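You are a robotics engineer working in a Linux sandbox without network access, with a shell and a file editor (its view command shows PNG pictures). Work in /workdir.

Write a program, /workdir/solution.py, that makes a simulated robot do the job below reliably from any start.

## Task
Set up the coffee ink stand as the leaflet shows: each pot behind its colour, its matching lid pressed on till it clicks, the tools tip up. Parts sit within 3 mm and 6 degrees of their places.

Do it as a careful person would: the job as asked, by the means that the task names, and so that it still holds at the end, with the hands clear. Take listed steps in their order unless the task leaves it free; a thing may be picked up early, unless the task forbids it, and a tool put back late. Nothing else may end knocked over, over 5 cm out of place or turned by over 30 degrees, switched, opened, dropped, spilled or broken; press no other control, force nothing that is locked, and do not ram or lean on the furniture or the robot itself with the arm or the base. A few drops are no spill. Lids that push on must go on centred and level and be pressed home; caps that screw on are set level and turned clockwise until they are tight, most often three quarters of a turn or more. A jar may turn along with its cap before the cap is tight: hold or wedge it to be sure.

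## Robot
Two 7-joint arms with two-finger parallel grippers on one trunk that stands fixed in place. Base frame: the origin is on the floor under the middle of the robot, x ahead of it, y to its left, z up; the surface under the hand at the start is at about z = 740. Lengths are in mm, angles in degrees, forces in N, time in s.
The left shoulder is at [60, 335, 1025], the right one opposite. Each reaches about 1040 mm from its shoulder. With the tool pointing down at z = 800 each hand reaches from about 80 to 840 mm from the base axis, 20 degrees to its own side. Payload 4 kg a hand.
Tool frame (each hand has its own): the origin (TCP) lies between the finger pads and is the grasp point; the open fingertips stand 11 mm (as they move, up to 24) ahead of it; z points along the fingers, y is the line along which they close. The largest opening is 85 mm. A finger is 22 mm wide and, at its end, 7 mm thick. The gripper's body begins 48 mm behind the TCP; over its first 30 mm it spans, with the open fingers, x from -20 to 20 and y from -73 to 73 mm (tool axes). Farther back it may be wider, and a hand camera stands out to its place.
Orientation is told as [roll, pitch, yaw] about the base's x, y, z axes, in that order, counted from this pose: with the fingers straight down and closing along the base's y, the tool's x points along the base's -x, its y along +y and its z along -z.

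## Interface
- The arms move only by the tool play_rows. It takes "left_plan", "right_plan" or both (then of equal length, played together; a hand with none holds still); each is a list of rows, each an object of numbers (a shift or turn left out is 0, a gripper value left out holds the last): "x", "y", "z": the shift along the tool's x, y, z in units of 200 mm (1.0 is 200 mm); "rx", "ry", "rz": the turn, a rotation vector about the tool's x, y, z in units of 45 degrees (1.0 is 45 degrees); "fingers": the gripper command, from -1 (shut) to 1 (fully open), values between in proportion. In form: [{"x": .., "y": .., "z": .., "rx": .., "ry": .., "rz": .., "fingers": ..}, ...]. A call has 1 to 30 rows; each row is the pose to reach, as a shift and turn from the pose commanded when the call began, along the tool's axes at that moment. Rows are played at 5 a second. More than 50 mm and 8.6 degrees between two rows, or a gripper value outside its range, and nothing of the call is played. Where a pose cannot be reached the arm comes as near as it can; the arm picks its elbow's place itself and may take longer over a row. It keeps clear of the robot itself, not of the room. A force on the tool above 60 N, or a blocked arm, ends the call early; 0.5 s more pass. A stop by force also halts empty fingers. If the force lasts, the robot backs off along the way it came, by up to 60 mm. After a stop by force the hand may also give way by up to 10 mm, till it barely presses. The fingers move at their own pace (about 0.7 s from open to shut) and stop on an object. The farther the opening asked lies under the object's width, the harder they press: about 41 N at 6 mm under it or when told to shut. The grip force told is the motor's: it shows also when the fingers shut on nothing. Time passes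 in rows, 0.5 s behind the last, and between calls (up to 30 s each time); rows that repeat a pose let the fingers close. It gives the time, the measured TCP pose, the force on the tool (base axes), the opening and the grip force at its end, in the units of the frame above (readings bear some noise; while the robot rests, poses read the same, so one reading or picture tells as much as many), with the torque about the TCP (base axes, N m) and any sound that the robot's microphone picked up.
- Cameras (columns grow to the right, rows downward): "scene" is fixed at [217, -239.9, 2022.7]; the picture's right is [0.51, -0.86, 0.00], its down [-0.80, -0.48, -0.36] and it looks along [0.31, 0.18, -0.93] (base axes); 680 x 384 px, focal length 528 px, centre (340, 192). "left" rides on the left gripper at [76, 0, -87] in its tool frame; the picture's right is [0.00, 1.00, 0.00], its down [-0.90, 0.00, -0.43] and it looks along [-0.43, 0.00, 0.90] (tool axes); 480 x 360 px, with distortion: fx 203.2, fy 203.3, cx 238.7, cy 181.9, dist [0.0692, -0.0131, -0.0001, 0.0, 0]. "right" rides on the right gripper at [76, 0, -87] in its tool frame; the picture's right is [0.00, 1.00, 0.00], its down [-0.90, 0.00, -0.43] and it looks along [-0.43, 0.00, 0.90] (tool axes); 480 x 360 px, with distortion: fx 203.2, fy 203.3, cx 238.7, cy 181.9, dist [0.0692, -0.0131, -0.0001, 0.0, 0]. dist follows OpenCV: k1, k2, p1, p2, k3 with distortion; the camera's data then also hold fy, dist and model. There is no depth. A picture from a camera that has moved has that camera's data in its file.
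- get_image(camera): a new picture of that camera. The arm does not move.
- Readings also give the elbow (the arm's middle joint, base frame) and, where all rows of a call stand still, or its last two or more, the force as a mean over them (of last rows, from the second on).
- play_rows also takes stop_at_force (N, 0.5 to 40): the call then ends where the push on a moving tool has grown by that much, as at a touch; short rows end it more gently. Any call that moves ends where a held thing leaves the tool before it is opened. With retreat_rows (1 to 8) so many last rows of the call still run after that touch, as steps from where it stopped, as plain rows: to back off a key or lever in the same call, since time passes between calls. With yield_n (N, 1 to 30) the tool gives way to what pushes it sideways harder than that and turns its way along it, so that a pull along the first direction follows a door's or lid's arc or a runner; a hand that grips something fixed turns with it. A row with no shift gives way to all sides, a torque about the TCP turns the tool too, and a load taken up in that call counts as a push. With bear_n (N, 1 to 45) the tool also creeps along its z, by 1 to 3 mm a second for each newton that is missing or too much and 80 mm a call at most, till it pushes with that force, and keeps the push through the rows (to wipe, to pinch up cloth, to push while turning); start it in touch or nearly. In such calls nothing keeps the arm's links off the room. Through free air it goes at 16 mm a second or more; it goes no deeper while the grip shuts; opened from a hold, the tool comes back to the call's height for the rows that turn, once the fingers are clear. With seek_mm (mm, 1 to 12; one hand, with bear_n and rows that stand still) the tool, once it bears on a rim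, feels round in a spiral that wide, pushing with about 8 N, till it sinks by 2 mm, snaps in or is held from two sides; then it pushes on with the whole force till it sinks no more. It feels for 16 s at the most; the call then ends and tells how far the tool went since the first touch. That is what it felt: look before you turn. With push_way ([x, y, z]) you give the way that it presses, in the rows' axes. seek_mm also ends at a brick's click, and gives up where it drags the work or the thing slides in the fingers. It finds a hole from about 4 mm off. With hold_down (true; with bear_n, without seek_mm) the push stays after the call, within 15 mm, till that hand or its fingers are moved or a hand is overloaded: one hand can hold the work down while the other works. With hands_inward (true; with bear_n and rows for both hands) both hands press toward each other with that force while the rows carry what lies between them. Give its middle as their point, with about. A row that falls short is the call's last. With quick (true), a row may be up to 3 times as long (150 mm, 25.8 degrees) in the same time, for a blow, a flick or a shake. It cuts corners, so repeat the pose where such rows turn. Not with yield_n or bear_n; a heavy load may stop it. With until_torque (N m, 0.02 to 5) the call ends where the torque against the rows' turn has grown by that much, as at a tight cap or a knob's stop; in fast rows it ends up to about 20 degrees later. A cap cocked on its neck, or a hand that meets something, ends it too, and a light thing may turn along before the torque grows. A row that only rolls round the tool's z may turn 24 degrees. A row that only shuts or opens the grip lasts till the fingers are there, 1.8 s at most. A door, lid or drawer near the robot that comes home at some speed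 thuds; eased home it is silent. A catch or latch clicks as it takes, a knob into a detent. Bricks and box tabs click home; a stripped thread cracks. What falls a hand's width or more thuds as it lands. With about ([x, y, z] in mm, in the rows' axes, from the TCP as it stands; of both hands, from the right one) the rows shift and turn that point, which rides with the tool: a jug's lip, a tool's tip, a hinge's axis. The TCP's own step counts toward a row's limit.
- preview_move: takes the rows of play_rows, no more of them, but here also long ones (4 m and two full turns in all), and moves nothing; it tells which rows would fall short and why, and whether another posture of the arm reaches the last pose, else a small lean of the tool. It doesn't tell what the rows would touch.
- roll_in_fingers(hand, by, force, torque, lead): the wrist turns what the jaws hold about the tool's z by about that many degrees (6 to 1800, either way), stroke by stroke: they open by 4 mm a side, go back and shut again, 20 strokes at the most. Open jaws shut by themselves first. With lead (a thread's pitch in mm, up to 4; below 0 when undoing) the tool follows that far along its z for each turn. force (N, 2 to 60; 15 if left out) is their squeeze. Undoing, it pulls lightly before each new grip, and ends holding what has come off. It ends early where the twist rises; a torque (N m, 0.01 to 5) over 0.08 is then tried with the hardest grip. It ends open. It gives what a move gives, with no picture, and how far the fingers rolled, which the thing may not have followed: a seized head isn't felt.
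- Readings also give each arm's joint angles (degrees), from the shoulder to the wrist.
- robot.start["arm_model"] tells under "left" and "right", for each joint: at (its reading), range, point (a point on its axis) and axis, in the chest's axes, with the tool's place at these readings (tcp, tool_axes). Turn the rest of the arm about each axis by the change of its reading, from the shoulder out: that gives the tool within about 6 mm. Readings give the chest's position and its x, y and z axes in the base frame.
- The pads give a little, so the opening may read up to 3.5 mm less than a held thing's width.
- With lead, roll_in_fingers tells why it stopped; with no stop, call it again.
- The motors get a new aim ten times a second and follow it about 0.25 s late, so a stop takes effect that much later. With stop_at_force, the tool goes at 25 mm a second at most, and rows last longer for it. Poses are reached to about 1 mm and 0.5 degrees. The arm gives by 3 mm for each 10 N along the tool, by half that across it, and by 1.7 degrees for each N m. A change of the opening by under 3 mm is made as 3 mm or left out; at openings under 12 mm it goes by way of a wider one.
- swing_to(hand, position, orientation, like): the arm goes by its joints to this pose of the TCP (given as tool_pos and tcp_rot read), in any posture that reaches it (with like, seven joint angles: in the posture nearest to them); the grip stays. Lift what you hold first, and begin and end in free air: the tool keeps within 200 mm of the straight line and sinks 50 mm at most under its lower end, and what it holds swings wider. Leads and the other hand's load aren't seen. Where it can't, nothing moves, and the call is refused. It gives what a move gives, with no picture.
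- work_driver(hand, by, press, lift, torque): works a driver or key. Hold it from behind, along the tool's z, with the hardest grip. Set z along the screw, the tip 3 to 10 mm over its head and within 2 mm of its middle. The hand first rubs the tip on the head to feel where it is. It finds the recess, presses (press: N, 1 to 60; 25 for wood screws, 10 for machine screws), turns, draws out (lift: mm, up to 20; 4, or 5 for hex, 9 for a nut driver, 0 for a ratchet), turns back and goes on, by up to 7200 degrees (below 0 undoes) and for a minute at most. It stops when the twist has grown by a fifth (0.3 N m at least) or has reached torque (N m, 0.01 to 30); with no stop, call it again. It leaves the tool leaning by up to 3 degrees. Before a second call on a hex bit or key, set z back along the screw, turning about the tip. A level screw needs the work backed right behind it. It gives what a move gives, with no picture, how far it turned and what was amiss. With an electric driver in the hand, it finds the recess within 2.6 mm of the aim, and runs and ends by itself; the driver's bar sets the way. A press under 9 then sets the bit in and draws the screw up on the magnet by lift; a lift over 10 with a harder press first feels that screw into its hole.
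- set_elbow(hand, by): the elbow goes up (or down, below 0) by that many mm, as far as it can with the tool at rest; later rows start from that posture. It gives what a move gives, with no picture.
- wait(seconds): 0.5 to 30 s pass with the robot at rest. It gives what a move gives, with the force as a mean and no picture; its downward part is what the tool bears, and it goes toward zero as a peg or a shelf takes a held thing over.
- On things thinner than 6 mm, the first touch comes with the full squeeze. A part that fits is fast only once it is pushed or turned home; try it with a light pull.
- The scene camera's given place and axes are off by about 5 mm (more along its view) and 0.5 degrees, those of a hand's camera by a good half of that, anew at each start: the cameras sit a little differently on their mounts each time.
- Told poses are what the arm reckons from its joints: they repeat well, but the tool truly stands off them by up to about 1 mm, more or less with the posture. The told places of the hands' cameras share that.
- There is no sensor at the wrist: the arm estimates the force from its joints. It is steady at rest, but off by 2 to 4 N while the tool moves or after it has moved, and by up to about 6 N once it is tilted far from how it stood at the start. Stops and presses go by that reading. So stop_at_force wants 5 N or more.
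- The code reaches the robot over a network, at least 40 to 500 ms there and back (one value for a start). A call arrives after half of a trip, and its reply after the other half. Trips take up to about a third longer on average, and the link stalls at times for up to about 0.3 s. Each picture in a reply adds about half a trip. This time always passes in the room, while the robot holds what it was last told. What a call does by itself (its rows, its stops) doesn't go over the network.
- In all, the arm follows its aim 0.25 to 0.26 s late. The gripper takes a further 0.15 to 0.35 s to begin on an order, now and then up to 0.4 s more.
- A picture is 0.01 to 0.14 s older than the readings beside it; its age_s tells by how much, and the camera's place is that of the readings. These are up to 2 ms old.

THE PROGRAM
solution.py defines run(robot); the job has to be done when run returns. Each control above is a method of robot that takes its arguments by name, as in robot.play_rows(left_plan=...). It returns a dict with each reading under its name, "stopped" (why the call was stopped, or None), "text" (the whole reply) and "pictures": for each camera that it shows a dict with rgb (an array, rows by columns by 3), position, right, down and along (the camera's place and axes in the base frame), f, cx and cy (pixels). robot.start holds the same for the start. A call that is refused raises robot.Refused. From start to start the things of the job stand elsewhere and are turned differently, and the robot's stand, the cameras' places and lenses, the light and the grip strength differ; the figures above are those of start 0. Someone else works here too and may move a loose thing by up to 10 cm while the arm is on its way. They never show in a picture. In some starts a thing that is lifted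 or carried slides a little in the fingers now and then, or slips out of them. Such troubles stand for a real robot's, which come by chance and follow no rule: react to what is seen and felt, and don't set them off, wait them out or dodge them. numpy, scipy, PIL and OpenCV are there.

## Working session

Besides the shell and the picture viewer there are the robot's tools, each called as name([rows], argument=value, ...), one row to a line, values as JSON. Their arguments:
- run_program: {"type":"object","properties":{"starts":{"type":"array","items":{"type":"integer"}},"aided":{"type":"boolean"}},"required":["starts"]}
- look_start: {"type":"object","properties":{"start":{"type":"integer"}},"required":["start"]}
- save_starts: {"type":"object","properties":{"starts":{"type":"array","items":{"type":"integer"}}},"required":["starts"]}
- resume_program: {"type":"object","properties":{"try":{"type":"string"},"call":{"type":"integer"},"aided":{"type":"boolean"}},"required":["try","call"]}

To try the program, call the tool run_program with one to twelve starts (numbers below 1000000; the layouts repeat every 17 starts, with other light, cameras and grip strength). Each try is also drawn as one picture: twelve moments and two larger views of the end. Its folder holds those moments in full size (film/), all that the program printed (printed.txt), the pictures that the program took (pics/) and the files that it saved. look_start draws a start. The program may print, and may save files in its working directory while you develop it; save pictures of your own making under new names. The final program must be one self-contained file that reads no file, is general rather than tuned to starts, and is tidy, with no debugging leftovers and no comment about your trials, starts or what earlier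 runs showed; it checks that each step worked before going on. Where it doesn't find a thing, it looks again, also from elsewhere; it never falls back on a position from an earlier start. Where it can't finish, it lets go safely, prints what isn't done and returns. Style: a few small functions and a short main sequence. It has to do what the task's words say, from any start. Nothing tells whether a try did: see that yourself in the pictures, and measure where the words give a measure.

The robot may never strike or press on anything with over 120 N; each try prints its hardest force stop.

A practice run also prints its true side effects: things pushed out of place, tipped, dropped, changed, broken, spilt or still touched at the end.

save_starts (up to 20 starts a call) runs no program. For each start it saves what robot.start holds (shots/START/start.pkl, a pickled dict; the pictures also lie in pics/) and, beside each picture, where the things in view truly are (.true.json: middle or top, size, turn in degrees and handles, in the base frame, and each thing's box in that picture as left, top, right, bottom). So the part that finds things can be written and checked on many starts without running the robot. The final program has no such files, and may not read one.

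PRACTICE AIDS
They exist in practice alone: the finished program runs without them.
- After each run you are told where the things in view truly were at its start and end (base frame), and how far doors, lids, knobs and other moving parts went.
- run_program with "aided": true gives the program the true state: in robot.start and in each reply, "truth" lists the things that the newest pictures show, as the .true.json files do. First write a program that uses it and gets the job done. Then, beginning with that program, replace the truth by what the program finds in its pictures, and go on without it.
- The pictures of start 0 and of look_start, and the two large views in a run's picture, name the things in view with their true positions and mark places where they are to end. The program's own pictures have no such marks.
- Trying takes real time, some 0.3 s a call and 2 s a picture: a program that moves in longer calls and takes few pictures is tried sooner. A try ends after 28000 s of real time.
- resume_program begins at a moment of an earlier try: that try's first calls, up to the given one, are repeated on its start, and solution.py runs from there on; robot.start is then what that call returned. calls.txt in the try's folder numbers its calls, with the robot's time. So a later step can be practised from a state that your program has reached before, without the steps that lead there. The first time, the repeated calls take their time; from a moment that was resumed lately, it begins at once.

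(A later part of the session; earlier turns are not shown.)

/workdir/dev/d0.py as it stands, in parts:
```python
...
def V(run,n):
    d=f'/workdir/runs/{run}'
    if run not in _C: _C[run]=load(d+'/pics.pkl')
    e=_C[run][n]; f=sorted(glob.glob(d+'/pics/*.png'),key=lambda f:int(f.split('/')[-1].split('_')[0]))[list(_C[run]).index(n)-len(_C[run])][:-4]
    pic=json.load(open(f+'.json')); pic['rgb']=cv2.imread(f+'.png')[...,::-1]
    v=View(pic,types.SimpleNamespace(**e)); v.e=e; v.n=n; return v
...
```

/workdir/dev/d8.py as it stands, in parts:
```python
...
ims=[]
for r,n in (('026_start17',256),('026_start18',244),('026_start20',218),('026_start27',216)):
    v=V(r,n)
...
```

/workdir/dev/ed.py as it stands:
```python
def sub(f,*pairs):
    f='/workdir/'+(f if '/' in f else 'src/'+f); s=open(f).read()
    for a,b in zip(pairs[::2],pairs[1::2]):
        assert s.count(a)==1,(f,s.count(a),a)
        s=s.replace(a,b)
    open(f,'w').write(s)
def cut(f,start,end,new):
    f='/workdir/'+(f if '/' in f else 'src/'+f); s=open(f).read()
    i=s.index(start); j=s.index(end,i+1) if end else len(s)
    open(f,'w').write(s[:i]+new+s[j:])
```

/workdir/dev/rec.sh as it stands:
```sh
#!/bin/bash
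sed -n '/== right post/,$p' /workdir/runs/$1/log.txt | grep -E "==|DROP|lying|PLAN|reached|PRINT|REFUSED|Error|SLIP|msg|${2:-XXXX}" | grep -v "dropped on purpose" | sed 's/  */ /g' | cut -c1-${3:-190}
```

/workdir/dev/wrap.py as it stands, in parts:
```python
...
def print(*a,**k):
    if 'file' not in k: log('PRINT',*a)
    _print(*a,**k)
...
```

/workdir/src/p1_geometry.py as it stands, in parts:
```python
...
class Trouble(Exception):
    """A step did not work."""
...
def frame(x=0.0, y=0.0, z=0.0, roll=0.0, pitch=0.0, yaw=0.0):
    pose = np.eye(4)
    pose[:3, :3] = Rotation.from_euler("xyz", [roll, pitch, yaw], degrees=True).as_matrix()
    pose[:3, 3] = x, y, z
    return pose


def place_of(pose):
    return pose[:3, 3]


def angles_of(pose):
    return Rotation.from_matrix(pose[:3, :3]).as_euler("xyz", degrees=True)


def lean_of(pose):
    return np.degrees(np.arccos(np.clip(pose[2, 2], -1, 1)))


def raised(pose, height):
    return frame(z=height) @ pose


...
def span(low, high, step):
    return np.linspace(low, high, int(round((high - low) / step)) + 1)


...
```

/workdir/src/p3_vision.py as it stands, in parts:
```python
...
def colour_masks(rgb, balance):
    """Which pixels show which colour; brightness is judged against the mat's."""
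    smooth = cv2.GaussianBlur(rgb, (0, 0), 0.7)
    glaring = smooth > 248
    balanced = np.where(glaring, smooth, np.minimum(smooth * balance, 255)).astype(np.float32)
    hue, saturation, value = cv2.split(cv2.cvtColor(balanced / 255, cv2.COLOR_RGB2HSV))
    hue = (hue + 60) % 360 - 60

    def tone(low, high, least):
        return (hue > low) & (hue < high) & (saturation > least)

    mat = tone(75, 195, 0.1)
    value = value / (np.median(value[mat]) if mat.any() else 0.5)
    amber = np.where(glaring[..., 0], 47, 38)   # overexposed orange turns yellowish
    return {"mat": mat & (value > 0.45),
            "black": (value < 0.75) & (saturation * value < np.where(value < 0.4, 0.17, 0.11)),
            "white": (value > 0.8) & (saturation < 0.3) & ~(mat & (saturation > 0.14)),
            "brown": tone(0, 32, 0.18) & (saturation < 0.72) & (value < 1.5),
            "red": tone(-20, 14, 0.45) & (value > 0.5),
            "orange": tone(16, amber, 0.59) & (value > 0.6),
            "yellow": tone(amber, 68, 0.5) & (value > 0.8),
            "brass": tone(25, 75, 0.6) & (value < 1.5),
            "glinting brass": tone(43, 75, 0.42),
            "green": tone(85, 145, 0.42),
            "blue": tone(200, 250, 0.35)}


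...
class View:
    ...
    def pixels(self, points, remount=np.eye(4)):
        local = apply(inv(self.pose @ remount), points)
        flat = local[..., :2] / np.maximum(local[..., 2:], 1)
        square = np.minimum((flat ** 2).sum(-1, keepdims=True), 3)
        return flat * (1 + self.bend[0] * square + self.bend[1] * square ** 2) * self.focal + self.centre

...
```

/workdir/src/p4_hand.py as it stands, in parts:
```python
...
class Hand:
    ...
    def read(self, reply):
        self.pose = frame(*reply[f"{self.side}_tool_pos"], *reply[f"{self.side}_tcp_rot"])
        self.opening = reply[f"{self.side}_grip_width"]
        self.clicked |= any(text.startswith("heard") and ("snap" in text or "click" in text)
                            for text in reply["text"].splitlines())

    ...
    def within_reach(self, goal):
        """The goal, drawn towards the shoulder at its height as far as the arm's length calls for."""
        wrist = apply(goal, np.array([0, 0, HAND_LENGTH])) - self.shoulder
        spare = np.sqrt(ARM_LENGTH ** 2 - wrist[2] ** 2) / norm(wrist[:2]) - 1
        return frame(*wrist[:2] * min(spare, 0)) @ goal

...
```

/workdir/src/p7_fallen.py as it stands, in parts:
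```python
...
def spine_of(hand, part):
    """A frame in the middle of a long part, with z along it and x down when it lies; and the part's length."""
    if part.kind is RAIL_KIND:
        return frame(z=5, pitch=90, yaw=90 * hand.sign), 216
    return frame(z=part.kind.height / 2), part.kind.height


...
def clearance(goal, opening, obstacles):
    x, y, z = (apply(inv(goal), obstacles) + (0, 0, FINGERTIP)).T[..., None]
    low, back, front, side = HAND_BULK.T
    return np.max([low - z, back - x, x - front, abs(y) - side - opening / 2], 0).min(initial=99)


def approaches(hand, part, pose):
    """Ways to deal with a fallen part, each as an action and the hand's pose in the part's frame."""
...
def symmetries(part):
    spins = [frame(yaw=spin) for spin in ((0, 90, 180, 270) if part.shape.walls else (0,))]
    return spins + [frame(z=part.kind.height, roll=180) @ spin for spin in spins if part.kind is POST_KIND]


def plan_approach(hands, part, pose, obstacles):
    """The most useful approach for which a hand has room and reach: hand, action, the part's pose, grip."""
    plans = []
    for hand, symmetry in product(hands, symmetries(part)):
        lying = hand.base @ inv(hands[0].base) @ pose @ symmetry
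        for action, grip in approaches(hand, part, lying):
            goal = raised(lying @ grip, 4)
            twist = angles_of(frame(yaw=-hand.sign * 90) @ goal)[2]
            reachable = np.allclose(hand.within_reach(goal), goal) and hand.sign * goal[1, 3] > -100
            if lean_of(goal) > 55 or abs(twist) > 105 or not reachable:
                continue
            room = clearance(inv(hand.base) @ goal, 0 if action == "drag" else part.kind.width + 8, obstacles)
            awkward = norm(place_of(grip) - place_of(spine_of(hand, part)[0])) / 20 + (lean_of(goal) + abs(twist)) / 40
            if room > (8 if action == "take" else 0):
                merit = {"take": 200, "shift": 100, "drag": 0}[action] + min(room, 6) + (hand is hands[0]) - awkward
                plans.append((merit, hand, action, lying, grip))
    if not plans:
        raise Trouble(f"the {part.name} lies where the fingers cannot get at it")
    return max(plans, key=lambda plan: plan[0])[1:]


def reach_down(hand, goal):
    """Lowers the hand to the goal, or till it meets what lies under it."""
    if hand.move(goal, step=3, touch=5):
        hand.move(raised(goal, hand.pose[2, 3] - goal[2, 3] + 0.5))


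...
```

```bash
cd /workdir/dev; cat > d9.py <<'EOF'
exec(open('d0.py').read())
for run,n,c,d in (('029_start18',1304,(637,-140,754),(1,0,0)),('029_start18',1298,(637,-150,754),(1,0,0)),('026_start17',256,(711,-105,754),(.57,.82,0)),('026_start20',218,(692,-126,754),(.9,-.42,0))):
    v=V(run,n); px=v.pixels(np.array(c)+np.outer(span(-10,10,1.4),d)).round().astype(int)
    s=cv2.GaussianBlur(v.rgb,(0,0),.7)*v.e['balance']; hsv=cv2.cvtColor((s/255).astype(np.float32),cv2.COLOR_RGB2HSV)[px[:,1],px[:,0]]
    print((hsv*(1,100,100)).T.round().astype(int))
EOF
python3 d9.py
```

```text
[[140 139 136 130 126 124 123 122 121 118 118 120 127 136 141]
 [ 23  24  28  35  40  42  37  33  36  50  48  40  33  27  23]
 [ 47  46  46  49  55  62  70  75  68  45  36  29  27  32  41]]
[[142 143 141 135 130 130 125 123 121 122 122 123 125 129 129]
 [ 22  23  25  31  43  43  47  40  33  36  36  40  42  35  35]
 [ 52  51  50  48  46  46  51  63  74  70  70  60  52  49  49]]
[[121 121 121 123 124 124 123 125 125 125 125 125 125 124 124]
 [ 49  48  48  44  39  39  40  38  39  40  41  46  47  48  48]
 [ 44  47  48  53  58  59  60  61  61  61  60  53  48  47  47]]
[[145 141 135 128 126 128 129 127 125 124 124 129 134 141 144]
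 [ 22  26  33  47  52  47  45  49  53  51  51  39  31  25  24]
 [ 55  52  50  50  54  66  72  67  62  55  55  51  52  52  52]]
```

```bash
cd /workdir/dev; python3 - <<'EOF'
exec(open('/workdir/dev/ed.py').read())
sub('p3_vision.py','''            "green": tone(85, 145, 0.42),
''','''            "green": tone(85, 145, 0.42),
            "glinting green": tone(105, 135, 0.31) & (value > 1),
''')
cut('p7_fallen.py','def plan_approach','def reach_down','''def strain(hand, goal):
    """How far, in degrees, the hand must lean and twist to get there; infinite where the arm cannot."""
    if lean_of(goal) > 55 or hand.sign * goal[1, 3] < -100 or not np.allclose(hand.within_reach(goal), goal):
        return np.inf
    twist = abs(angles_of(frame(yaw=-hand.sign * 90) @ goal)[2])
    return lean_of(goal) + twist if twist < 105 else np.inf


def plan_approach(hands, part, pose, obstacles):
    """The most useful approach for which a hand has room and reach: hand, action, the part's pose, grip."""
    plans = []
    for hand, symmetry in product(hands, symmetries(part)):
        lying = hand.base @ inv(hands[0].base) @ pose @ symmetry
        for action, grip in approaches(hand, part, lying):
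            goal = raised(lying @ grip, 4)
            cost = strain(hand, goal) / 40 + norm(place_of(grip) - place_of(spine_of(hand, part)[0])) / 20
            if cost < np.inf:
                room = clearance(inv(hand.base) @ goal, 0 if action == "drag" else part.kind.width + 8, obstacles)
                merit = {"take": 200, "shift": 100, "drag": 0}[action] + min(room, 6) + (hand is hands[0]) - cost
                if room > (8 if action == "take" else 0):
                    plans.append((merit, hand, action, lying, grip))
    if not plans:
        raise Trouble(f"the {part.name} lies where the fingers cannot get at it")
    return max(plans, key=lambda plan: plan[0])[1:]


''')
EOF
./build.sh dev/_x.py; export OMP_NUM_THREADS=1; python3 d10.py 029_start18 | grep -v "post\|rail"
cat > rec2.sh <<'EOF'
#!/bin/bash
for d in /workdir/runs/$1*; do echo "--- ${d##*/}"; /workdir/dev/rec.sh ${d##*/} "down" 250 | grep -v "no truth\|thud'\]$" | sed -E 's/ F \[.*//; s/^\[([0-9]+) [0-9]+s\]/\1/; s/; looking again//; s/the commanded pose.*//; s/approached as far as the arm can//' | awk '{k=$2$5$6$7$8$NF; if($2=="lying" && $(NF-1)=="yaw"){m++; if(m>1) next} else m=0; print}' | cut -c1-150 | head -${2:-60}; done
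EOF
chmod +x rec2.sh
```

```text
1288 solution.py
18 1267 pen [-1.1  0.6 -1.1] 90.1 90 2s 0.82+0.94/90
18 1277 pen [-1.3  1.  -1.1] 90.1 90 4s 0.69+0.96/90 0.7+0.63/90
18 1298 pen [-1.8  1.  -1.1] 90.1 90 2s 0.69+0.98/90
18 1320 pen MISS 0.58+0.68/90 0.57+0.68/90 0.57+0.68/90
18 1331 pen [-0.6  2.8 -1.1] 90.0 90 1s 0.73+0.92/90
18 1342 pen [ 0.2  0.6 -1.1] 90.1 90 2s 0.74+0.89/90
18 1702 pen [-2.   0.3  1.5] 37.8 38 2s 0.95+0.92/38
18 1712 pen [-1.3  0.2  0.4] 38.0 38 2s 0.9+0.95/38
18 1800 brush [-2.  -0.3 -1. ] 90.0 90 2s 0.71+1.0/90
18 1810 brush [-2.2 -0.4 -1. ] 90.0 90 2s 0.76+1.0/90
18 1838 brush [-0.4 -0.9 -1.2] 90.0 90 2s 0.92+1.0/90
18 1927 brush [-1.8 -0.5  0.7] 10.6 11 1s 0.84+0.76/11
18 1938 brush [-0.5  0.3  0.2] 10.4 11 1s 0.82+0.78/10
```

run_program(starts=[18,19,20], aided=true)

```text
start 18: the program ran to its end; ended at 820 s after 647 calls; force stops 0; side effects: none; picture: runs/031_start18/film.png
truly, at the start (base frame, mm): pale coffee ink pot middle [615.0, 270.0, 768.0], turned -90.0 degrees; light coffee ink pot middle [549.0, 190.0, 768.0], turned 165.0 degrees; strong coffee ink pot middle [535.0, 270.0, 768.0], turned -90.0 degrees; dark coffee ink pot middle [630.0, 209.0, 768.0], turned -56.0 degrees; rail post middle [695.0, 180.0, 784.0], turned -90.0 degrees; rail post middle [695.0, 120.0, 784.0], turned -90.0 degrees; tool rail middle [760.0, 150.0, 762.0], turned -90.0 degrees; inking fork middle [695.0, -190.0, 825.0], turned -90.0 degrees; wash brush middle [695.0, -120.0, 828.0], turned -90.0 degrees; dip pen middle [695.0, -60.0, 826.0], turned -90.0 degrees; pot lid middle [535.0, -270.0, 755.0], turned -90.0 degrees; pot lid middle [615.0, -270.0, 755.0], turned -90.0 degrees; pot lid middle [615.0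, -190.0, 755.0], turned -90.0 degrees; pot lid middle [535.0, -190.0, 755.0], turned -90.0 degrees; ink stand base middle [565.0, 0.0, 760.0], turned -90.0 degrees; ink stand project board middle [635.0, 0.0, 764.0], turned -90.0 degrees
truly, at the end (base frame, mm): pale coffee ink pot middle [542.0, 82.0, 776.0], turned -90.0 degrees; light coffee ink pot middle [542.0, 28.0, 776.0], turned 165.0 degrees; strong coffee ink pot middle [542.0, -27.0, 776.0], turned -89.0 degrees; dark coffee ink pot middle [542.0, -83.0, 776.0], turned -57.0 degrees; rail post middle [695.0, 180.0, 784.0], turned -90.0 degrees; rail post middle [746.0, 41.0, 757.0], turned -175.0 degrees; tool rail middle [763.0, 151.0, 762.0], turned -87.0 degrees; inking fork middle [695.0, -190.0, 825.0], turned -90.0 degrees; wash brush middle [695.0, -120.0, 828.0], turned -90.0 degrees; dip pen middle [695.0, -60.0, 826.0], turned -90.0 degrees; pot lid middle [542.0, 82.0, 794.0], turned -90.0 degrees; pot lid middle [542.0, 28.0, 794.0], turned -90.0 degrees; pot lid middle [542.0, -27.0, 794.0], turned -90.0 degrees; pot lid middle [542.0, -82.0, 795.0], turned -89.0 degrees; yellow t-shirt middle [669.0, -533.0, 774.0], its own corners (two of the hem, then the upper outer ends) [[738.0, -533.0, 742.0], [681.0, -533.0, 741.0], [641.0, -439.0, 741.0], [728.0, -615.0, 745.0]], the middle of its top edge [578.0, -527.0, 741.0], 21% lying open; ink stand base middle [566.0, 0.0, 760.0], turned -90.0 degrees
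Stopped: the right post could not be put in its place.
Not in place: right post, left post, rail, pen, brush, fork.

start 19: the program ran to its end; ended at 4212 s after 2527 calls; force stops 0; side effects: none; picture: runs/031_start19/film.png
truly, at the start (base frame, mm): pale coffee ink pot middle [615.0, 270.0, 768.0], turned -90.0 degrees; light coffee ink pot middle [516.0, 187.0, 768.0], turned -164.0 degrees; strong coffee ink pot middle [535.0, 270.0, 768.0], turned -90.0 degrees; dark coffee ink pot middle [615.0, 190.0, 768.0], turned -90.0 degrees; rail post middle [695.0, 180.0, 784.0], turned -90.0 degrees; rail post middle [695.0, 120.0, 784.0], turned -90.0 degrees; tool rail middle [760.0, 150.0, 762.0], turned -90.0 degrees; inking fork middle [695.0, -190.0, 825.0], turned -90.0 degrees; wash brush middle [695.0, -120.0, 828.0], turned -90.0 degrees; dip pen middle [695.0, -60.0, 826.0], turned -90.0 degrees; pot lid middle [535.0, -270.0, 755.0], turned -90.0 degrees; pot lid middle [615.0, -270.0, 755.0], turned -90.0 degrees; pot lid middle [611.0, -206.0, 755.0], turned -171.0 degrees; pot lid middle [535.0, -190.0, 755.0], turned -90.0 degrees; ink stand base middle [565.0, 0.0, 760.0], turned -90.0 degrees; ink stand project board middle [635.0, 0.0, 764.0], turned -90.0 degrees
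truly, at the end (base frame, mm): pale coffee ink pot middle [541.0, 82.0, 776.0], turned -90.0 degrees; light coffee ink pot middle [541.0, 27.0, 776.0], turned -165.0 degrees; strong coffee ink pot middle [542.0, -28.0, 776.0], turned -90.0 degrees; dark coffee ink pot middle [541.0, -83.0, 776.0], turned -91.0 degrees; rail post middle [599.0, 91.0, 792.0], turned 21.0 degrees; rail post middle [599.0, -93.0, 792.0], turned 164.0 degrees; tool rail middle [600.0, -1.0, 818.0], turned -90.0 degrees; inking fork middle [573.0, -241.0, 751.0], turned 55.0 degrees; wash brush middle [600.0, -1.0, 836.0], turned -9.0 degrees; dip pen middle [600.0, -49.0, 834.0], turned -83.0 degrees; pot lid middle [541.0, 82.0, 794.0], turned -91.0 degrees; pot lid middle [541.0, 27.0, 794.0], turned -90.0 degrees; pot lid middle [542.0, -28.0, 794.0], turned -171.0 degrees; pot lid middle [541.0, -83.0, 794.0], turned -91.0 degrees; yellow t-shirt middle [669.0, -533.0, 774.0], its own corners (two of the hem, then the upper outer ends) [[738.0, -533.0, 742.0], [681.0, -533.0, 741.0], [641.0, -439.0, 741.0], [728.0, -615.0, 745.0]], the middle of its top edge [578.0, -527.0, 741.0], 21% lying open; ink stand base middle [565.0, 0.0, 760.0], turned -90.0 degrees
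Stopped: the fork could not be put in its place.
Not in place: fork.

start 20: the program ran to its end; ended at 4510 s after 2805 calls; force stops 0; side effects: none; picture: runs/031_start20/film.png
truly, at the start (base frame, mm): pale coffee ink pot middle [615.0, 120.0, 768.0], turned -90.0 degrees; light coffee ink pot middle [516.0, 54.0, 768.0], turned 113.0 degrees; strong coffee ink pot middle [535.0, 120.0, 768.0], turned -90.0 degrees; dark coffee ink pot middle [610.0, 54.0, 768.0], turned -118.0 degrees; rail post middle [695.0, 30.0, 784.0], turned -90.0 degrees; rail post middle [695.0, -30.0, 784.0], turned -90.0 degrees; tool rail middle [760.0, 0.0, 762.0], turned -90.0 degrees; inking fork middle [695.0, -340.0, 825.0], turned -90.0 degrees; wash brush middle [695.0, -270.0, 828.0], turned -90.0 degrees; dip pen middle [695.0, -210.0, 826.0], turned -90.0 degrees; pot lid middle [535.0, -420.0, 755.0], turned -90.0 degrees; pot lid middle [615.0, -420.0, 755.0], turned -90.0 degrees; pot lid middle [615.0, -340.0, 755.0], turned -90.0 degrees; pot lid middle [535.0, -340.0, 755.0], turned -90.0 degrees; ink stand base middle [565.0, -150.0, 760.0], turned -90.0 degrees; ink stand project board middle [635.0, -150.0, 764.0], turned -90.0 degrees
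truly, at the end (base frame, mm): pale coffee ink pot middle [541.0, -67.0, 776.0], turned -89.0 degrees; light coffee ink pot middle [541.0, -123.0, 776.0], turned 116.0 degrees; strong coffee ink pot middle [541.0, -178.0, 776.0], turned -90.0 degrees; dark coffee ink pot middle [541.0, -232.0, 776.0], turned -118.0 degrees; rail post middle [599.0, -58.0, 792.0], turned 107.0 degrees; rail post middle [599.0, -242.0, 792.0], turned -99.0 degrees; tool rail middle [599.0, -151.0, 818.0], turned -90.0 degrees; inking fork middle [639.0, -255.0, 759.0], turned -91.0 degrees; wash brush middle [598.0, -151.0, 836.0], turned 117.0 degrees; dip pen middle [598.0, -198.0, 834.0], turned -6.0 degrees; pot lid middle [541.0, -67.0, 794.0], turned -89.0 degrees; pot lid middle [541.0, -123.0, 794.0], turned -90.0 degrees; pot lid middle [541.0, -178.0, 794.0], turned -90.0 degrees; pot lid middle [541.0, -232.0, 794.0], turned -90.0 degrees; yellow t-shirt middle [669.0, -683.0, 774.0], its own corners (two of the hem, then the upper outer ends) [[738.0, -683.0, 742.0], [681.0, -683.0, 741.0], [641.0, -589.0, 741.0], [728.0, -765.0, 745.0]], the middle of its top edge [578.0, -677.0, 741.0], 21% lying open; ink stand base middle [565.0, -150.0, 760.0], turned -90.0 degrees
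Stopped: the fork could not be put in its place.
Not in place: fork.
```

```bash
cd /workdir; dev/rec2.sh 031 55
```

```text
--- 031_start18
366 == right post
399 DROP at [68.7 85.2 98.5]
430 lying left 422 true [181.5 40.3 7.3] tilt 90 yaw -175.0 err [3.7 1.2 0.7] lean 89.9 head 91
442 lying left 434 true [181.5 40.3 7.3] tilt 90 yaw -175.0 err [1.8 1. 0.7] lean 89.8 head 88
442 PRINT right post: the right post lies where the fingers cannot get at it
468 lying left 460 true [181.5 40.3 7.3] tilt 90 yaw -175.0 err [-0.6 1. 0.7] lean 90.1 head -85
480 lying left 472 true [181.5 40.3 7.3] tilt 90 yaw -175.0 err [1.6 0.9 0.7] lean 89.8 head 87
480 PRINT right post: the right post lies where the fingers cannot get at it
506 lying left 498 true [181.5 40.3 7.3] tilt 90 yaw -175.0 err [-0.7 0.9 0.7] lean 89.9 head 95
518 lying left 510 true [181.5 40.3 7.3] tilt 90 yaw -175.0 err [1.8 1. 0.7] lean 89.8 head 88
518 PRINT right post: the right post lies where the fingers cannot get at it
544 lying left 536 true [181.5 40.3 7.3] tilt 90 yaw -175.0 err [3.2 1.1 0.7] lean 89.9 head 90
556 lying left 548 true [181.5 40.3 7.3] tilt 90 yaw -175.0 err [2.4 0.9 0.7] lean 89.8 head 88
556 PRINT right post: the right post lies where the fingers cannot get at it
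582 lying left 574 true [181.5 40.3 7.3] tilt 90 yaw -175.0 err [3.6 1.2 0.7] lean 89.9 head 91
594 lying left 586 true [181.5 40.3 7.3] tilt 90 yaw -175.0 err [1.9 1. 0.7] lean 89.8 head 88
594 PRINT right post: the right post lies where the fingers cannot get at it
620 lying left 612 true [181.5 40.3 7.3] tilt 90 yaw -175.0 err [-0.8 0.9 0.6] lean 89.9 head 95
632 lying left 624 true [181.5 40.3 7.3] tilt 90 yaw -175.0 err [1.8 1.1 0.7] lean 89.8 head 87
632 PRINT right post: the right post lies where the fingers cannot get at it
646 PRINT Stopped: the right post could not be put in its place.
647 PRINT Not in place: right post, left post, rail, pen, brush, fork.
--- 031_start19
389 == right post
425 DROP at [ 68.8 -23.7 97.9]
456 lying left 448 true [ 97.4 -94.3 8.2] tilt 90 yaw 26.0 err [-0.4 -0.1 -0.2] lean 90.1 head 116
468 lying left 460 true [ 97.4 -94.3 8.2] tilt 90 yaw 26.0 err [-0.5 -0.1 -0.2] lean 90.1 head 116
468 PLAN left shift [ 84.6 -69.1 27.1 0. 20. 115.9]
476 reached [-0.4 -0.1 6.1]
483 reached [0.4 0.3 5.3]
497 lying left 489 true [ 4.8 237.8 8.6] tilt 90 yaw -150.0 err [-1. -0.6 -0.6] lean 90.1 head 121
497 PLAN left take [ -5.6 253.1 25.4 -0. 45. 120.5]
507 reached [-0.3 0.8 7.3]
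525 down 7 True [ 1.4 -0.1 0.4]
532 == left post
550 DROP at [ 68.8 128.6 96.8]
581 lying left 573 true [122.6 60.7 8.2] tilt 90 yaw 178.0 err [-1.1 0.3 -0.3] lean 90.0 head 88
593 lying left 585 true [122.6 60.7 8.2] tilt 90 yaw 178.0 err [-1.1 0.3 -0.3] lean 90.0 head 88
593 PLAN left shift [121.4 61. 28.6 0. 0. 88.1]
603 reached [0.5 0.2 2.3]
610 reached [-0.1 -0.2 5.1]
624 lying left 616 true [ 9.8 239.8 8.6] tilt 90 yaw -150.0 err [-0.5 0.2 -0.6] lean 90.1 head 120
624 PLAN left take [ 0. 256. 25.4 0. 45. 120. ]
631 reached [-0.3 0.2 7.3]
637 REFUSED swing_to it found no way there; nothing moved
653 down 7 True [-0.4 0.3 0.4]
660 == rail
681 DROP at [104.8 155.2 110.5]
712 lying left 704 true [ 75.7 149.7 9.4] tilt 17 yaw -90.0 err [-0.3 1.2 -4.4] lean 0.1 head 90
724 lying left 716 true [ 75.7 149.7 9.4] tilt 17 yaw -90.0 err [-0.8 -0.1 -0.8] lean 16.7 head 90
724 PLAN left shift [ 80.8 149.6 28.4 16.8 -0.1 90.1]
733 reached [ 0.5 -0.1 7.6]
739 reached [0.5 0.1 0.8]
753 lying left 745 true [ 10.8 240.8 5.6] tilt 0 yaw -60.0 err [-0.6 -0.5 -0.6] lean 0.1 head 120
753 PLAN left take [ 7.7 244.7 27.8 0. 12. 120.3]
763 reached [0.1 0.1 4.4]
783 SLIP rail 14.9s after grip, at [596.9 3.6 837.6] change [-2.9 0.1 2.3 0. 0. ] now [598.0, -4.0, 819.0] 0 -90.0 touch
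783 down 7 True [-1.2 -1.5 -0.6]
790 == pen
826 DROP at [ 71.1 -50.9 223.4]
980 down 7 True [-0.2 -0.2 0.2]
987 == brush
1011 DROP at [ 70.9 -27.3 201. ]
1042 lying right 1034 true [ 83.8 -112. 5.5] tilt 90 yaw -172.0 err [-1.8 -0.2 -1.2] lean 90.0 head -81
1054 lying right 1046 true [ 83.8 -112. 5.5] tilt 90 yaw -172.0 err [-1.2 -1. -1.2] lean 90.0 head -81
1054 PLAN right shift [ 86.2 -136.4 24.9 0. 0. -81.2]
1064 reached [-0.9 0.6 7.8]
1070 reached [-0. 0.5 0.3]
1084 lying right 1076 true [ 9.9 -238.1 4.5] tilt 90 yaw 150.0 err [ 2.4 -1.5 -0.3] lean 90.0 head -120
1084 PLAN right take [ -7.5 -273.6 21.6 0. 45. -120.2]
1093 reached [-0.1 -0. 10.9]
1112 down 7 True [1.6 1.7 1.2]
1119 == fork
1148 DROP at [ 70.5 -49.9 212.8]
1179 lying right 1171 true [144.6 1. 2.4] tilt 90 yaw -54.0 err [-0.1 -1.1 -0.9] lean 90.0 head 36
1191 lying right 1183 true [144.6 1. 2.4] tilt 90 yaw -54.0 err [-0.1 -1.1 -0.9] lean 90.0 head 36
1191 PLAN right shift [ 165.3 15.1 20.6 0. 20. -143.9]
1201 reached [ 0.2 0.2 12.5]
--- 031_start20
349 == right post
377 DROP at [68.9 61.7 98. ]
408 lying left 400 true [75.7 -8.6 7.9] tilt 90 yaw -175.0 err [-0.9 0.1 0.1] lean 89.8 head 96
420 lying left 412 true [75.7 -8.6 7.9] tilt 90 yaw -175.0 err [-1. -0.1 0.1] lean 89.8 head 97
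420 PLAN right drag [ 74.1 -3.8 32.6 -0. 0. -173.3]
426 reached [-0.4 0.4 10.7]
441 lying right 433 true [91.3 -5.5 6.9] tilt 90 yaw -175.0 err [-1.3 -1. 1.1] lean 89.9 head 94
441 PLAN right shift [ 90.1 -6.5 28.6 0. 0. -85.5]
451 reached [-0.2 0.3 2.1]
458 reached [ 0.2 -0.4 4.8]
472 lying right 464 true [ 10.9 -239.7 7.8] tilt 90 yaw -125.0 err [-1.6 -0.5 0.2] lean 90.1 head 145
472 PLAN right shift [ 9.3 -240.2 28.6 0. 0. -35.3]
482 reached [ 0.4 -0.1 3.1]
489 reached [-0.2 -0.2 4.8]
503 lying right 495 true [ 10.9 -240.7 7.8] tilt 90 yaw -125.0 err [-1.6 0.3 0.2] lean 90.1 head 145
503 PLAN right shift [ 9.3 -240.4 28.6 0. -0. -35. ]
513 reached [ 0.6 -0.4 3. ]
520 reached [ 0.1 -0.4 5. ]
534 lying right 526 true [ 10.9 -240.7 7.8] tilt 90 yaw -125.0 err [-1.4 0.2 0.2] lean 90.1 head 145
534 PLAN right shift [ 9.5 -240.5 28.6 0. 0. -34.9]
544 reached [ 0. -0.5 2.9]
551 reached [-0.7 0.3 4.8]
565 lying right 557 true [ 9.9 -239.7 7.8] tilt 90 yaw -125.0 err [-1.5 -0.3 0.2] lean 90.1 head 145
565 PLAN right shift [ 8.4 -240. 28.6 0. 0. -34.8]
575 reached [0.3 0.1 3.1]
582 reached [ 0.9 -0.2 4.5]
596 lying right 588 true [ 11.9 -239.7 7.8] tilt 90 yaw -125.0 err [-1.6 -0.3 0.2] lean 89.9 head -35
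596 PLAN right shift [ 10.3 -240. 28.6 0. 0. -35.3]
606 reached [0.4 0.1 3. ]
613 reached [-0.2 -0.4 4.5]
627 lying right 619 true [ 9.9 -240.7 7.8] tilt 90 yaw 150.0 err [-1.2 -0.6 0.2] lean 90.2 head -121
627 PLAN right take [ -0.8 -257. 25.4 0. 45. -121.1]
636 reached [-0.8 -0.8 7.1]
642 REFUSED swing_to it found no way there; nothing moved
655 down 7 True [1. 0.4 1.9]
662 == left post
698 DROP at [ 68.9 164.7 98.2]
729 lying left 721 true [77.8 96.4 7.6] tilt 90 yaw -175.0 err [-0.4 -0.1 0.4] lean 90.2 head -85
741 lying left 733 true [77.8 96.4 7.6] tilt 90 yaw -175.0 err [-0.5 0.2 0.4] lean 89.8 head 96
741 PLAN left drag [ 76.7 101.4 32.6 -0. 0. 6.2]
746 reached [-0.3 0. 10.7]
761 lying left 753 true [93.8 97.3 7.6] tilt 90 yaw -175.0 err [-1.1 0.3 0.4] lean 90.2 head -85
761 PLAN left shift [93.6 86.3 27.1 0. 20. 94.7]
771 reached [0.2 0. 5.8]
778 reached [-0.1 -0.3 4.2]
792 lying left 784 true [ 10.9 239.4 7.2] tilt 90 yaw -150.0 err [-1.6 0.1 0.8] lean 89.9 head 119
792 PLAN left take [ 0.4 255.6 25.4 0. 45. 119. ]
799 reached [0.1 0.1 5.6]
816 down 7 True [ 0.5 -0.1 0.6]
823 == rail
846 DROP at [ 74.3 43.8 111. ]
877 lying left 869 true [72.7 9.4 9.9] tilt 22 yaw -91.0 err [-0.6 0.3 -0. ] lean 20.9 head 89
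889 lying left 881 true [72.7 9.4 9.9] tilt 22 yaw -91.0 err [-0.5 0.4 -0.1] lean 21.1 head 89
889 PLAN right drag [80.7 17.4 31.3 19.8 21.2 -1.1]
895 reached [-1. 0.9 11. ]
```

```bash
cd /workdir && wc -l src/*.py && dev/rec2.sh 031 200 | sed -n '/== fork/,/---/p' | cut -c1-220 | head -120
```

```text
   71 src/p1_geometry.py
  137 src/p2_kit.py
  184 src/p3_vision.py
  117 src/p4_hand.py
  157 src/p5_find.py
  165 src/p6_work.py
  249 src/p7_fallen.py
   82 src/p8_job.py
 1162 total
1119 == fork
1148 DROP at [ 70.5 -49.9 212.8]
1179 lying right 1171 true [144.6 1. 2.4] tilt 90 yaw -54.0 err [-0.1 -1.1 -0.9] lean 90.0 head 36
1191 lying right 1183 true [144.6 1. 2.4] tilt 90 yaw -54.0 err [-0.1 -1.1 -0.9] lean 90.0 head 36
1191 PLAN right shift [ 165.3 15.1 20.6 0. 20. -143.9]
1201 reached [ 0.2 0.2 12.5]
1204 PRINT fork: the fingers did not get the fork
1230 lying right 1222 true [134.6 13. 2.4] tilt 90 yaw -52.0 err [-0. -0.9 -0.9] lean 90.0 head 38
1242 lying right 1234 true [134.6 13. 2.4] tilt 90 yaw -52.0 err [-0.1 -1.1 -0.9] lean 90.0 head 38
1242 PLAN right shift [ 154.9 27.7 20.6 0. 20. -142.3]
1251 reached [-0.1 0.2 12.5]
1254 PRINT fork: the fingers did not get the fork
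1280 lying right 1272 true [122.6 26. 2.4] tilt 90 yaw -58.0 err [ 0.2 -0.5 -0.9] lean 90.0 head 32
1292 lying right 1284 true [122.6 26. 2.4] tilt 90 yaw -58.0 err [ 0.2 -0.9 -0.9] lean 90.0 head 32
1292 PLAN right shift [ 113.1 19. 22.1 0. 0. -147.9]
1302 reached [-0.2 -0.4 8.5]
1308 reached [-1. 0.1 -0.5]
1322 lying right 1314 true [ 7.9 -239.1 2.5] tilt 90 yaw 55.0 err [ 0. -0.5 -1. ] lean 90.0 head 145
1322 PLAN right shift [ 7.9 -239.6 22.1 0. 0. -34.6]
1330 reached [0.3 0. 8.9]
1336 reached [ 0.5 -0.1 0.2]
1350 lying right 1342 true [ 8.9 -239.1 2.5] tilt 90 yaw 55.0 err [ 0.5 -1.4 -1. ] lean 90.0 head 145
1350 PLAN right shift [ 9.4 -240.5 22.1 0. 0. -35.4]
1357 reached [-0.6 0.5 8.7]
1363 reached [-0.1 0.5 0.8]
1377 lying right 1369 true [ 7.9 -239.1 2.5] tilt 90 yaw 55.0 err [ 0.7 -1.1 -1. ] lean 90.0 head 145
1377 PLAN right shift [ 8.6 -240.2 22.1 0. 0. -34.7]
1387 reached [ 0.3 -0.7 9. ]
1394 reached [-0.6 0. 13.1]
1408 lying right 1400 true [ 7.9 -239.1 2.5] tilt 90 yaw 55.0 err [ 0.5 -1.4 -1. ] lean 90.0 head 145
1408 PLAN right shift [ 8.4 -240.5 22.1 0. 0. -35.1]
1417 reached [ 0.2 -0.1 8.8]
1423 reached [ 0.4 -0.1 -0.1]
1437 lying right 1429 true [ 8.9 -239.1 2.5] tilt 90 yaw 55.0 err [ 0.4 -1.2 -1. ] lean 90.0 head 145
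1437 PLAN right shift [ 9.3 -240.3 22.1 0. 0. -34.5]
1447 reached [-0.6 -0.1 9. ]
1453 reached [ 0.6 -0.2 -0.5]
1467 lying right 1459 true [ 8.9 -239.1 2.5] tilt 90 yaw 55.0 err [ 0.6 -1.1 -1. ] lean 90.0 head 145
1467 PLAN right shift [ 9.5 -240.2 22.1 0. 0. -35.3]
1474 reached [ 0.5 -0.7 8.6]
1480 reached [-0.5 0.2 -0.2]
1494 lying right 1486 true [ 7.9 -239.1 2.5] tilt 90 yaw 55.0 err [ 0.4 -0.8 -1. ] lean 90.0 head 145
1494 PLAN right shift [ 8.3 -239.9 22.1 0. 0. -35.2]
1501 reached [ 0.6 -0.2 8.7]
1507 reached [-0.7 0. -0.2]
1521 lying right 1513 true [ 7.9 -238.1 2.5] tilt 90 yaw 55.0 err [ 0.3 -1.3 -1. ] lean 90.0 head 145
1521 PLAN right shift [ 8.2 -239.4 22.1 0. 0. -35.1]
1529 reached [-0.5 -0.5 8.7]
1535 reached [-0.6 -0.5 -0. ]
1549 lying right 1541 true [ 7.9 -240.1 2.5] tilt 90 yaw 55.0 err [ 0.2 -0.6 -1. ] lean 90.0 head 145
1549 PLAN right shift [ 8.1 -240.7 22.1 0. 0. -35.2]
1556 reached [-0.1 0.1 8.7]
1563 reached [ 0.2 -0.1 30.4]
1577 lying right 1569 true [ 8.9 -239.1 2.5] tilt 90 yaw 55.0 err [ 0.6 -0.8 -1. ] lean 90.0 head 145
1577 PLAN right shift [ 9.5 -239.9 22.1 0. 0. -35.1]
1587 reached [-0.5 -0. 8.8]
1593 reached [ 0. 1.2 -0.7]
1607 lying right 1599 true [ 7.9 -238.1 2.5] tilt 90 yaw 55.0 err [ 1. -1.2 -1. ] lean 90.0 head 145
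1607 PLAN right shift [ 8.9 -239.3 22.1 0. 0. -34.9]
1617 reached [-0.1 -0.5 8.7]
1623 reached [-0.9 -0.1 -0.3]
1637 lying right 1629 true [ 7.9 -239.1 2.5] tilt 90 yaw 55.0 err [ 0.5 -1.4 -1. ] lean 90.0 head 145
1637 PRINT fork: the fork could not be taken up
1663 lying right 1655 true [ 7.9 -239.1 2.5] tilt 90 yaw 55.0
1689 lying right 1681 true [ 7.9 -239.1 2.5] tilt 90 yaw 55.0 err [ 0.3 -1.4 -1. ] lean 90.0 head 145
1701 lying right 1693 true [ 7.9 -239.1 2.5] tilt 90 yaw 55.0 err [ 0.6 -1.4 -1. ] lean 90.0 head 145
1701 PLAN right shift [ 8.5 -240.5 22.1 0. 0. -35.2]
1711 reached [-0.3 -0.7 8.6]
1717 reached [0.7 0.1 0.2]
1731 lying right 1723 true [ 8.9 -239.1 2.5] tilt 90 yaw 55.0 err [ 0.5 -1.1 -1. ] lean 90.0 head 145
1731 PLAN right shift [ 9.4 -240.3 22.1 0. 0. -35.4]
1741 reached [-0.3 -0. 8.8]
1747 reached [ 0.3 0.2 -0.7]
1761 lying right 1753 true [ 7.9 -239.1 2.5] tilt 90 yaw 55.0 err [ 0.8 -0.8 -1. ] lean 90.0 head 145
1761 PLAN right shift [ 8.7 -239.9 22.1 0. 0. -34.9]
1771 reached [ 0. -0. 8.7]
1777 reached [0.3 0. 0.5]
1791 lying right 1783 true [ 7.9 -239.1 2.5] tilt 90 yaw 55.0 err [ 1. -1.3 -1. ] lean 90.0 head 145
1791 PLAN right shift [ 8.9 -240.4 22.1 0. 0. -34.9]
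1800 reached [-0.2 0.2 8.6]
1806 reached [-0.6 -0.4 0.5]
1820 lying right 1812 true [ 6.9 -240.1 2.5] tilt 90 yaw 55.0 err [ 0.8 -0.6 -1. ] lean 90.0 head 145
1820 PLAN right shift [ 7.7 -240.8 22.1 0. 0. -34.8]
1827 reached [ 0.1 -0. 8.8]
1833 reached [ 0.1 -0.2 -0.5]
1847 lying right 1839 true [ 7.9 -240.1 2.5] tilt 90 yaw 55.0 err [ 0.9 -0.7 -1. ] lean 90.0 head 145
1847 PLAN right shift [ 8.8 -240.9 22.1 0. 0. -34.7]
1857 reached [ 0. -0.2 8.9]
1863 reached [-0.1 -0.4 -0.1]
1877 lying right 1869 true [ 8.9 -240.1 2.5] tilt 90 yaw 55.0 err [ 0.2 -0.7 -1. ] lean 90.0 head 145
1877 PLAN right shift [ 9.1 -240.9 22.1 0. 0. -34.8]
1885 reached [-0.5 -0.7 8.6]
1891 reached [0.8 0.4 0.4]
1905 lying right 1897 true [ 8.9 -239.1 2.5] tilt 90 yaw 55.0 err [ 0.6 -0.8 -1. ] lean 90.0 head 145
1905 PLAN right shift [ 9.5 -240. 22.1 0. 0. -34.9]
1915 reached [-0.1 0.3 8.8]
1921 reached [ 0.3 -0.5 -0.9]
1935 lying right 1927 true [ 8.9 -239.1 2.5] tilt 90 yaw 55.0 err [ 0.7 -1.3 -1. ] lean 90.0 head 145
1935 PLAN right shift [ 9.6 -240.4 22.1 -0. 0. -35.2]
1945 reached [-0.5 -0.2 8.9]
1951 reached [-0. -0.1 0.1]
1965 lying right 1957 true [ 6.9 -240.1 2.5] tilt 90 yaw 55.0 err [ 1. -0.8 -1. ] lean 90.0 head 145
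1965 PLAN right shift [ 7.9 -241. 22.1 0. 0. -35.1]
1975 reached [0.3 0.3 8.5]
1981 reached [ 0.3 -0.4 -0.6]
1995 lying right 1987 true [ 7.9 -240.1 2.5] tilt 90 yaw 55.0 err [ 0.8 -1. -1. ] lean 90.0 head 145
1995 PLAN right shift [ 8.7 -241.2 22.1 0. 0. -35. ]
2005 reached [ 0.2 -0.9 8.7]
2011 reached [-0.9 0.9 0.7]
2025 lying right 2017 true [ 6.9 -238.1 2.5] tilt 90 yaw 55.0 err [ 1. -1.1 -1. ] lean 90.0 head 145
2025 PLAN right shift [ 7.9 -239.3 22.1 0. 0. -34.9]
2035 reached [-0.5 -0.2 27.4]
2038 PRINT fork: the fingers did not get the fork
2064 lying right 2056 true [ 6.9 -238.1 2.5] tilt 90 yaw 55.0
2077 lying left 2069 true [ 7.2 -239.2 2.3] tilt 90 yaw 55.0 err [234.3 485.9 -0.6] lean 90.0 head 88
2089 lying left 2081 true [ 7.2 -239.2 2.3] tilt 90 yaw 55.0
2089 PRINT fork: the fork lies where the fingers cannot get at it
2115 lying left 2107 true [ 7.2 -239.2 2.3] tilt 90 yaw 55.0
2154 lying right 2146 true [ 6.9 -238.1 2.5] tilt 90 yaw 55.0 err [ 0.8 -0.9 -1. ] lean 90.0 head 145
2166 lying right 2158 true [ 6.9 -238.1 2.5] tilt 90 yaw 55.0 err [ 1.1 -1.2 -1. ] lean 90.0 head 145
```

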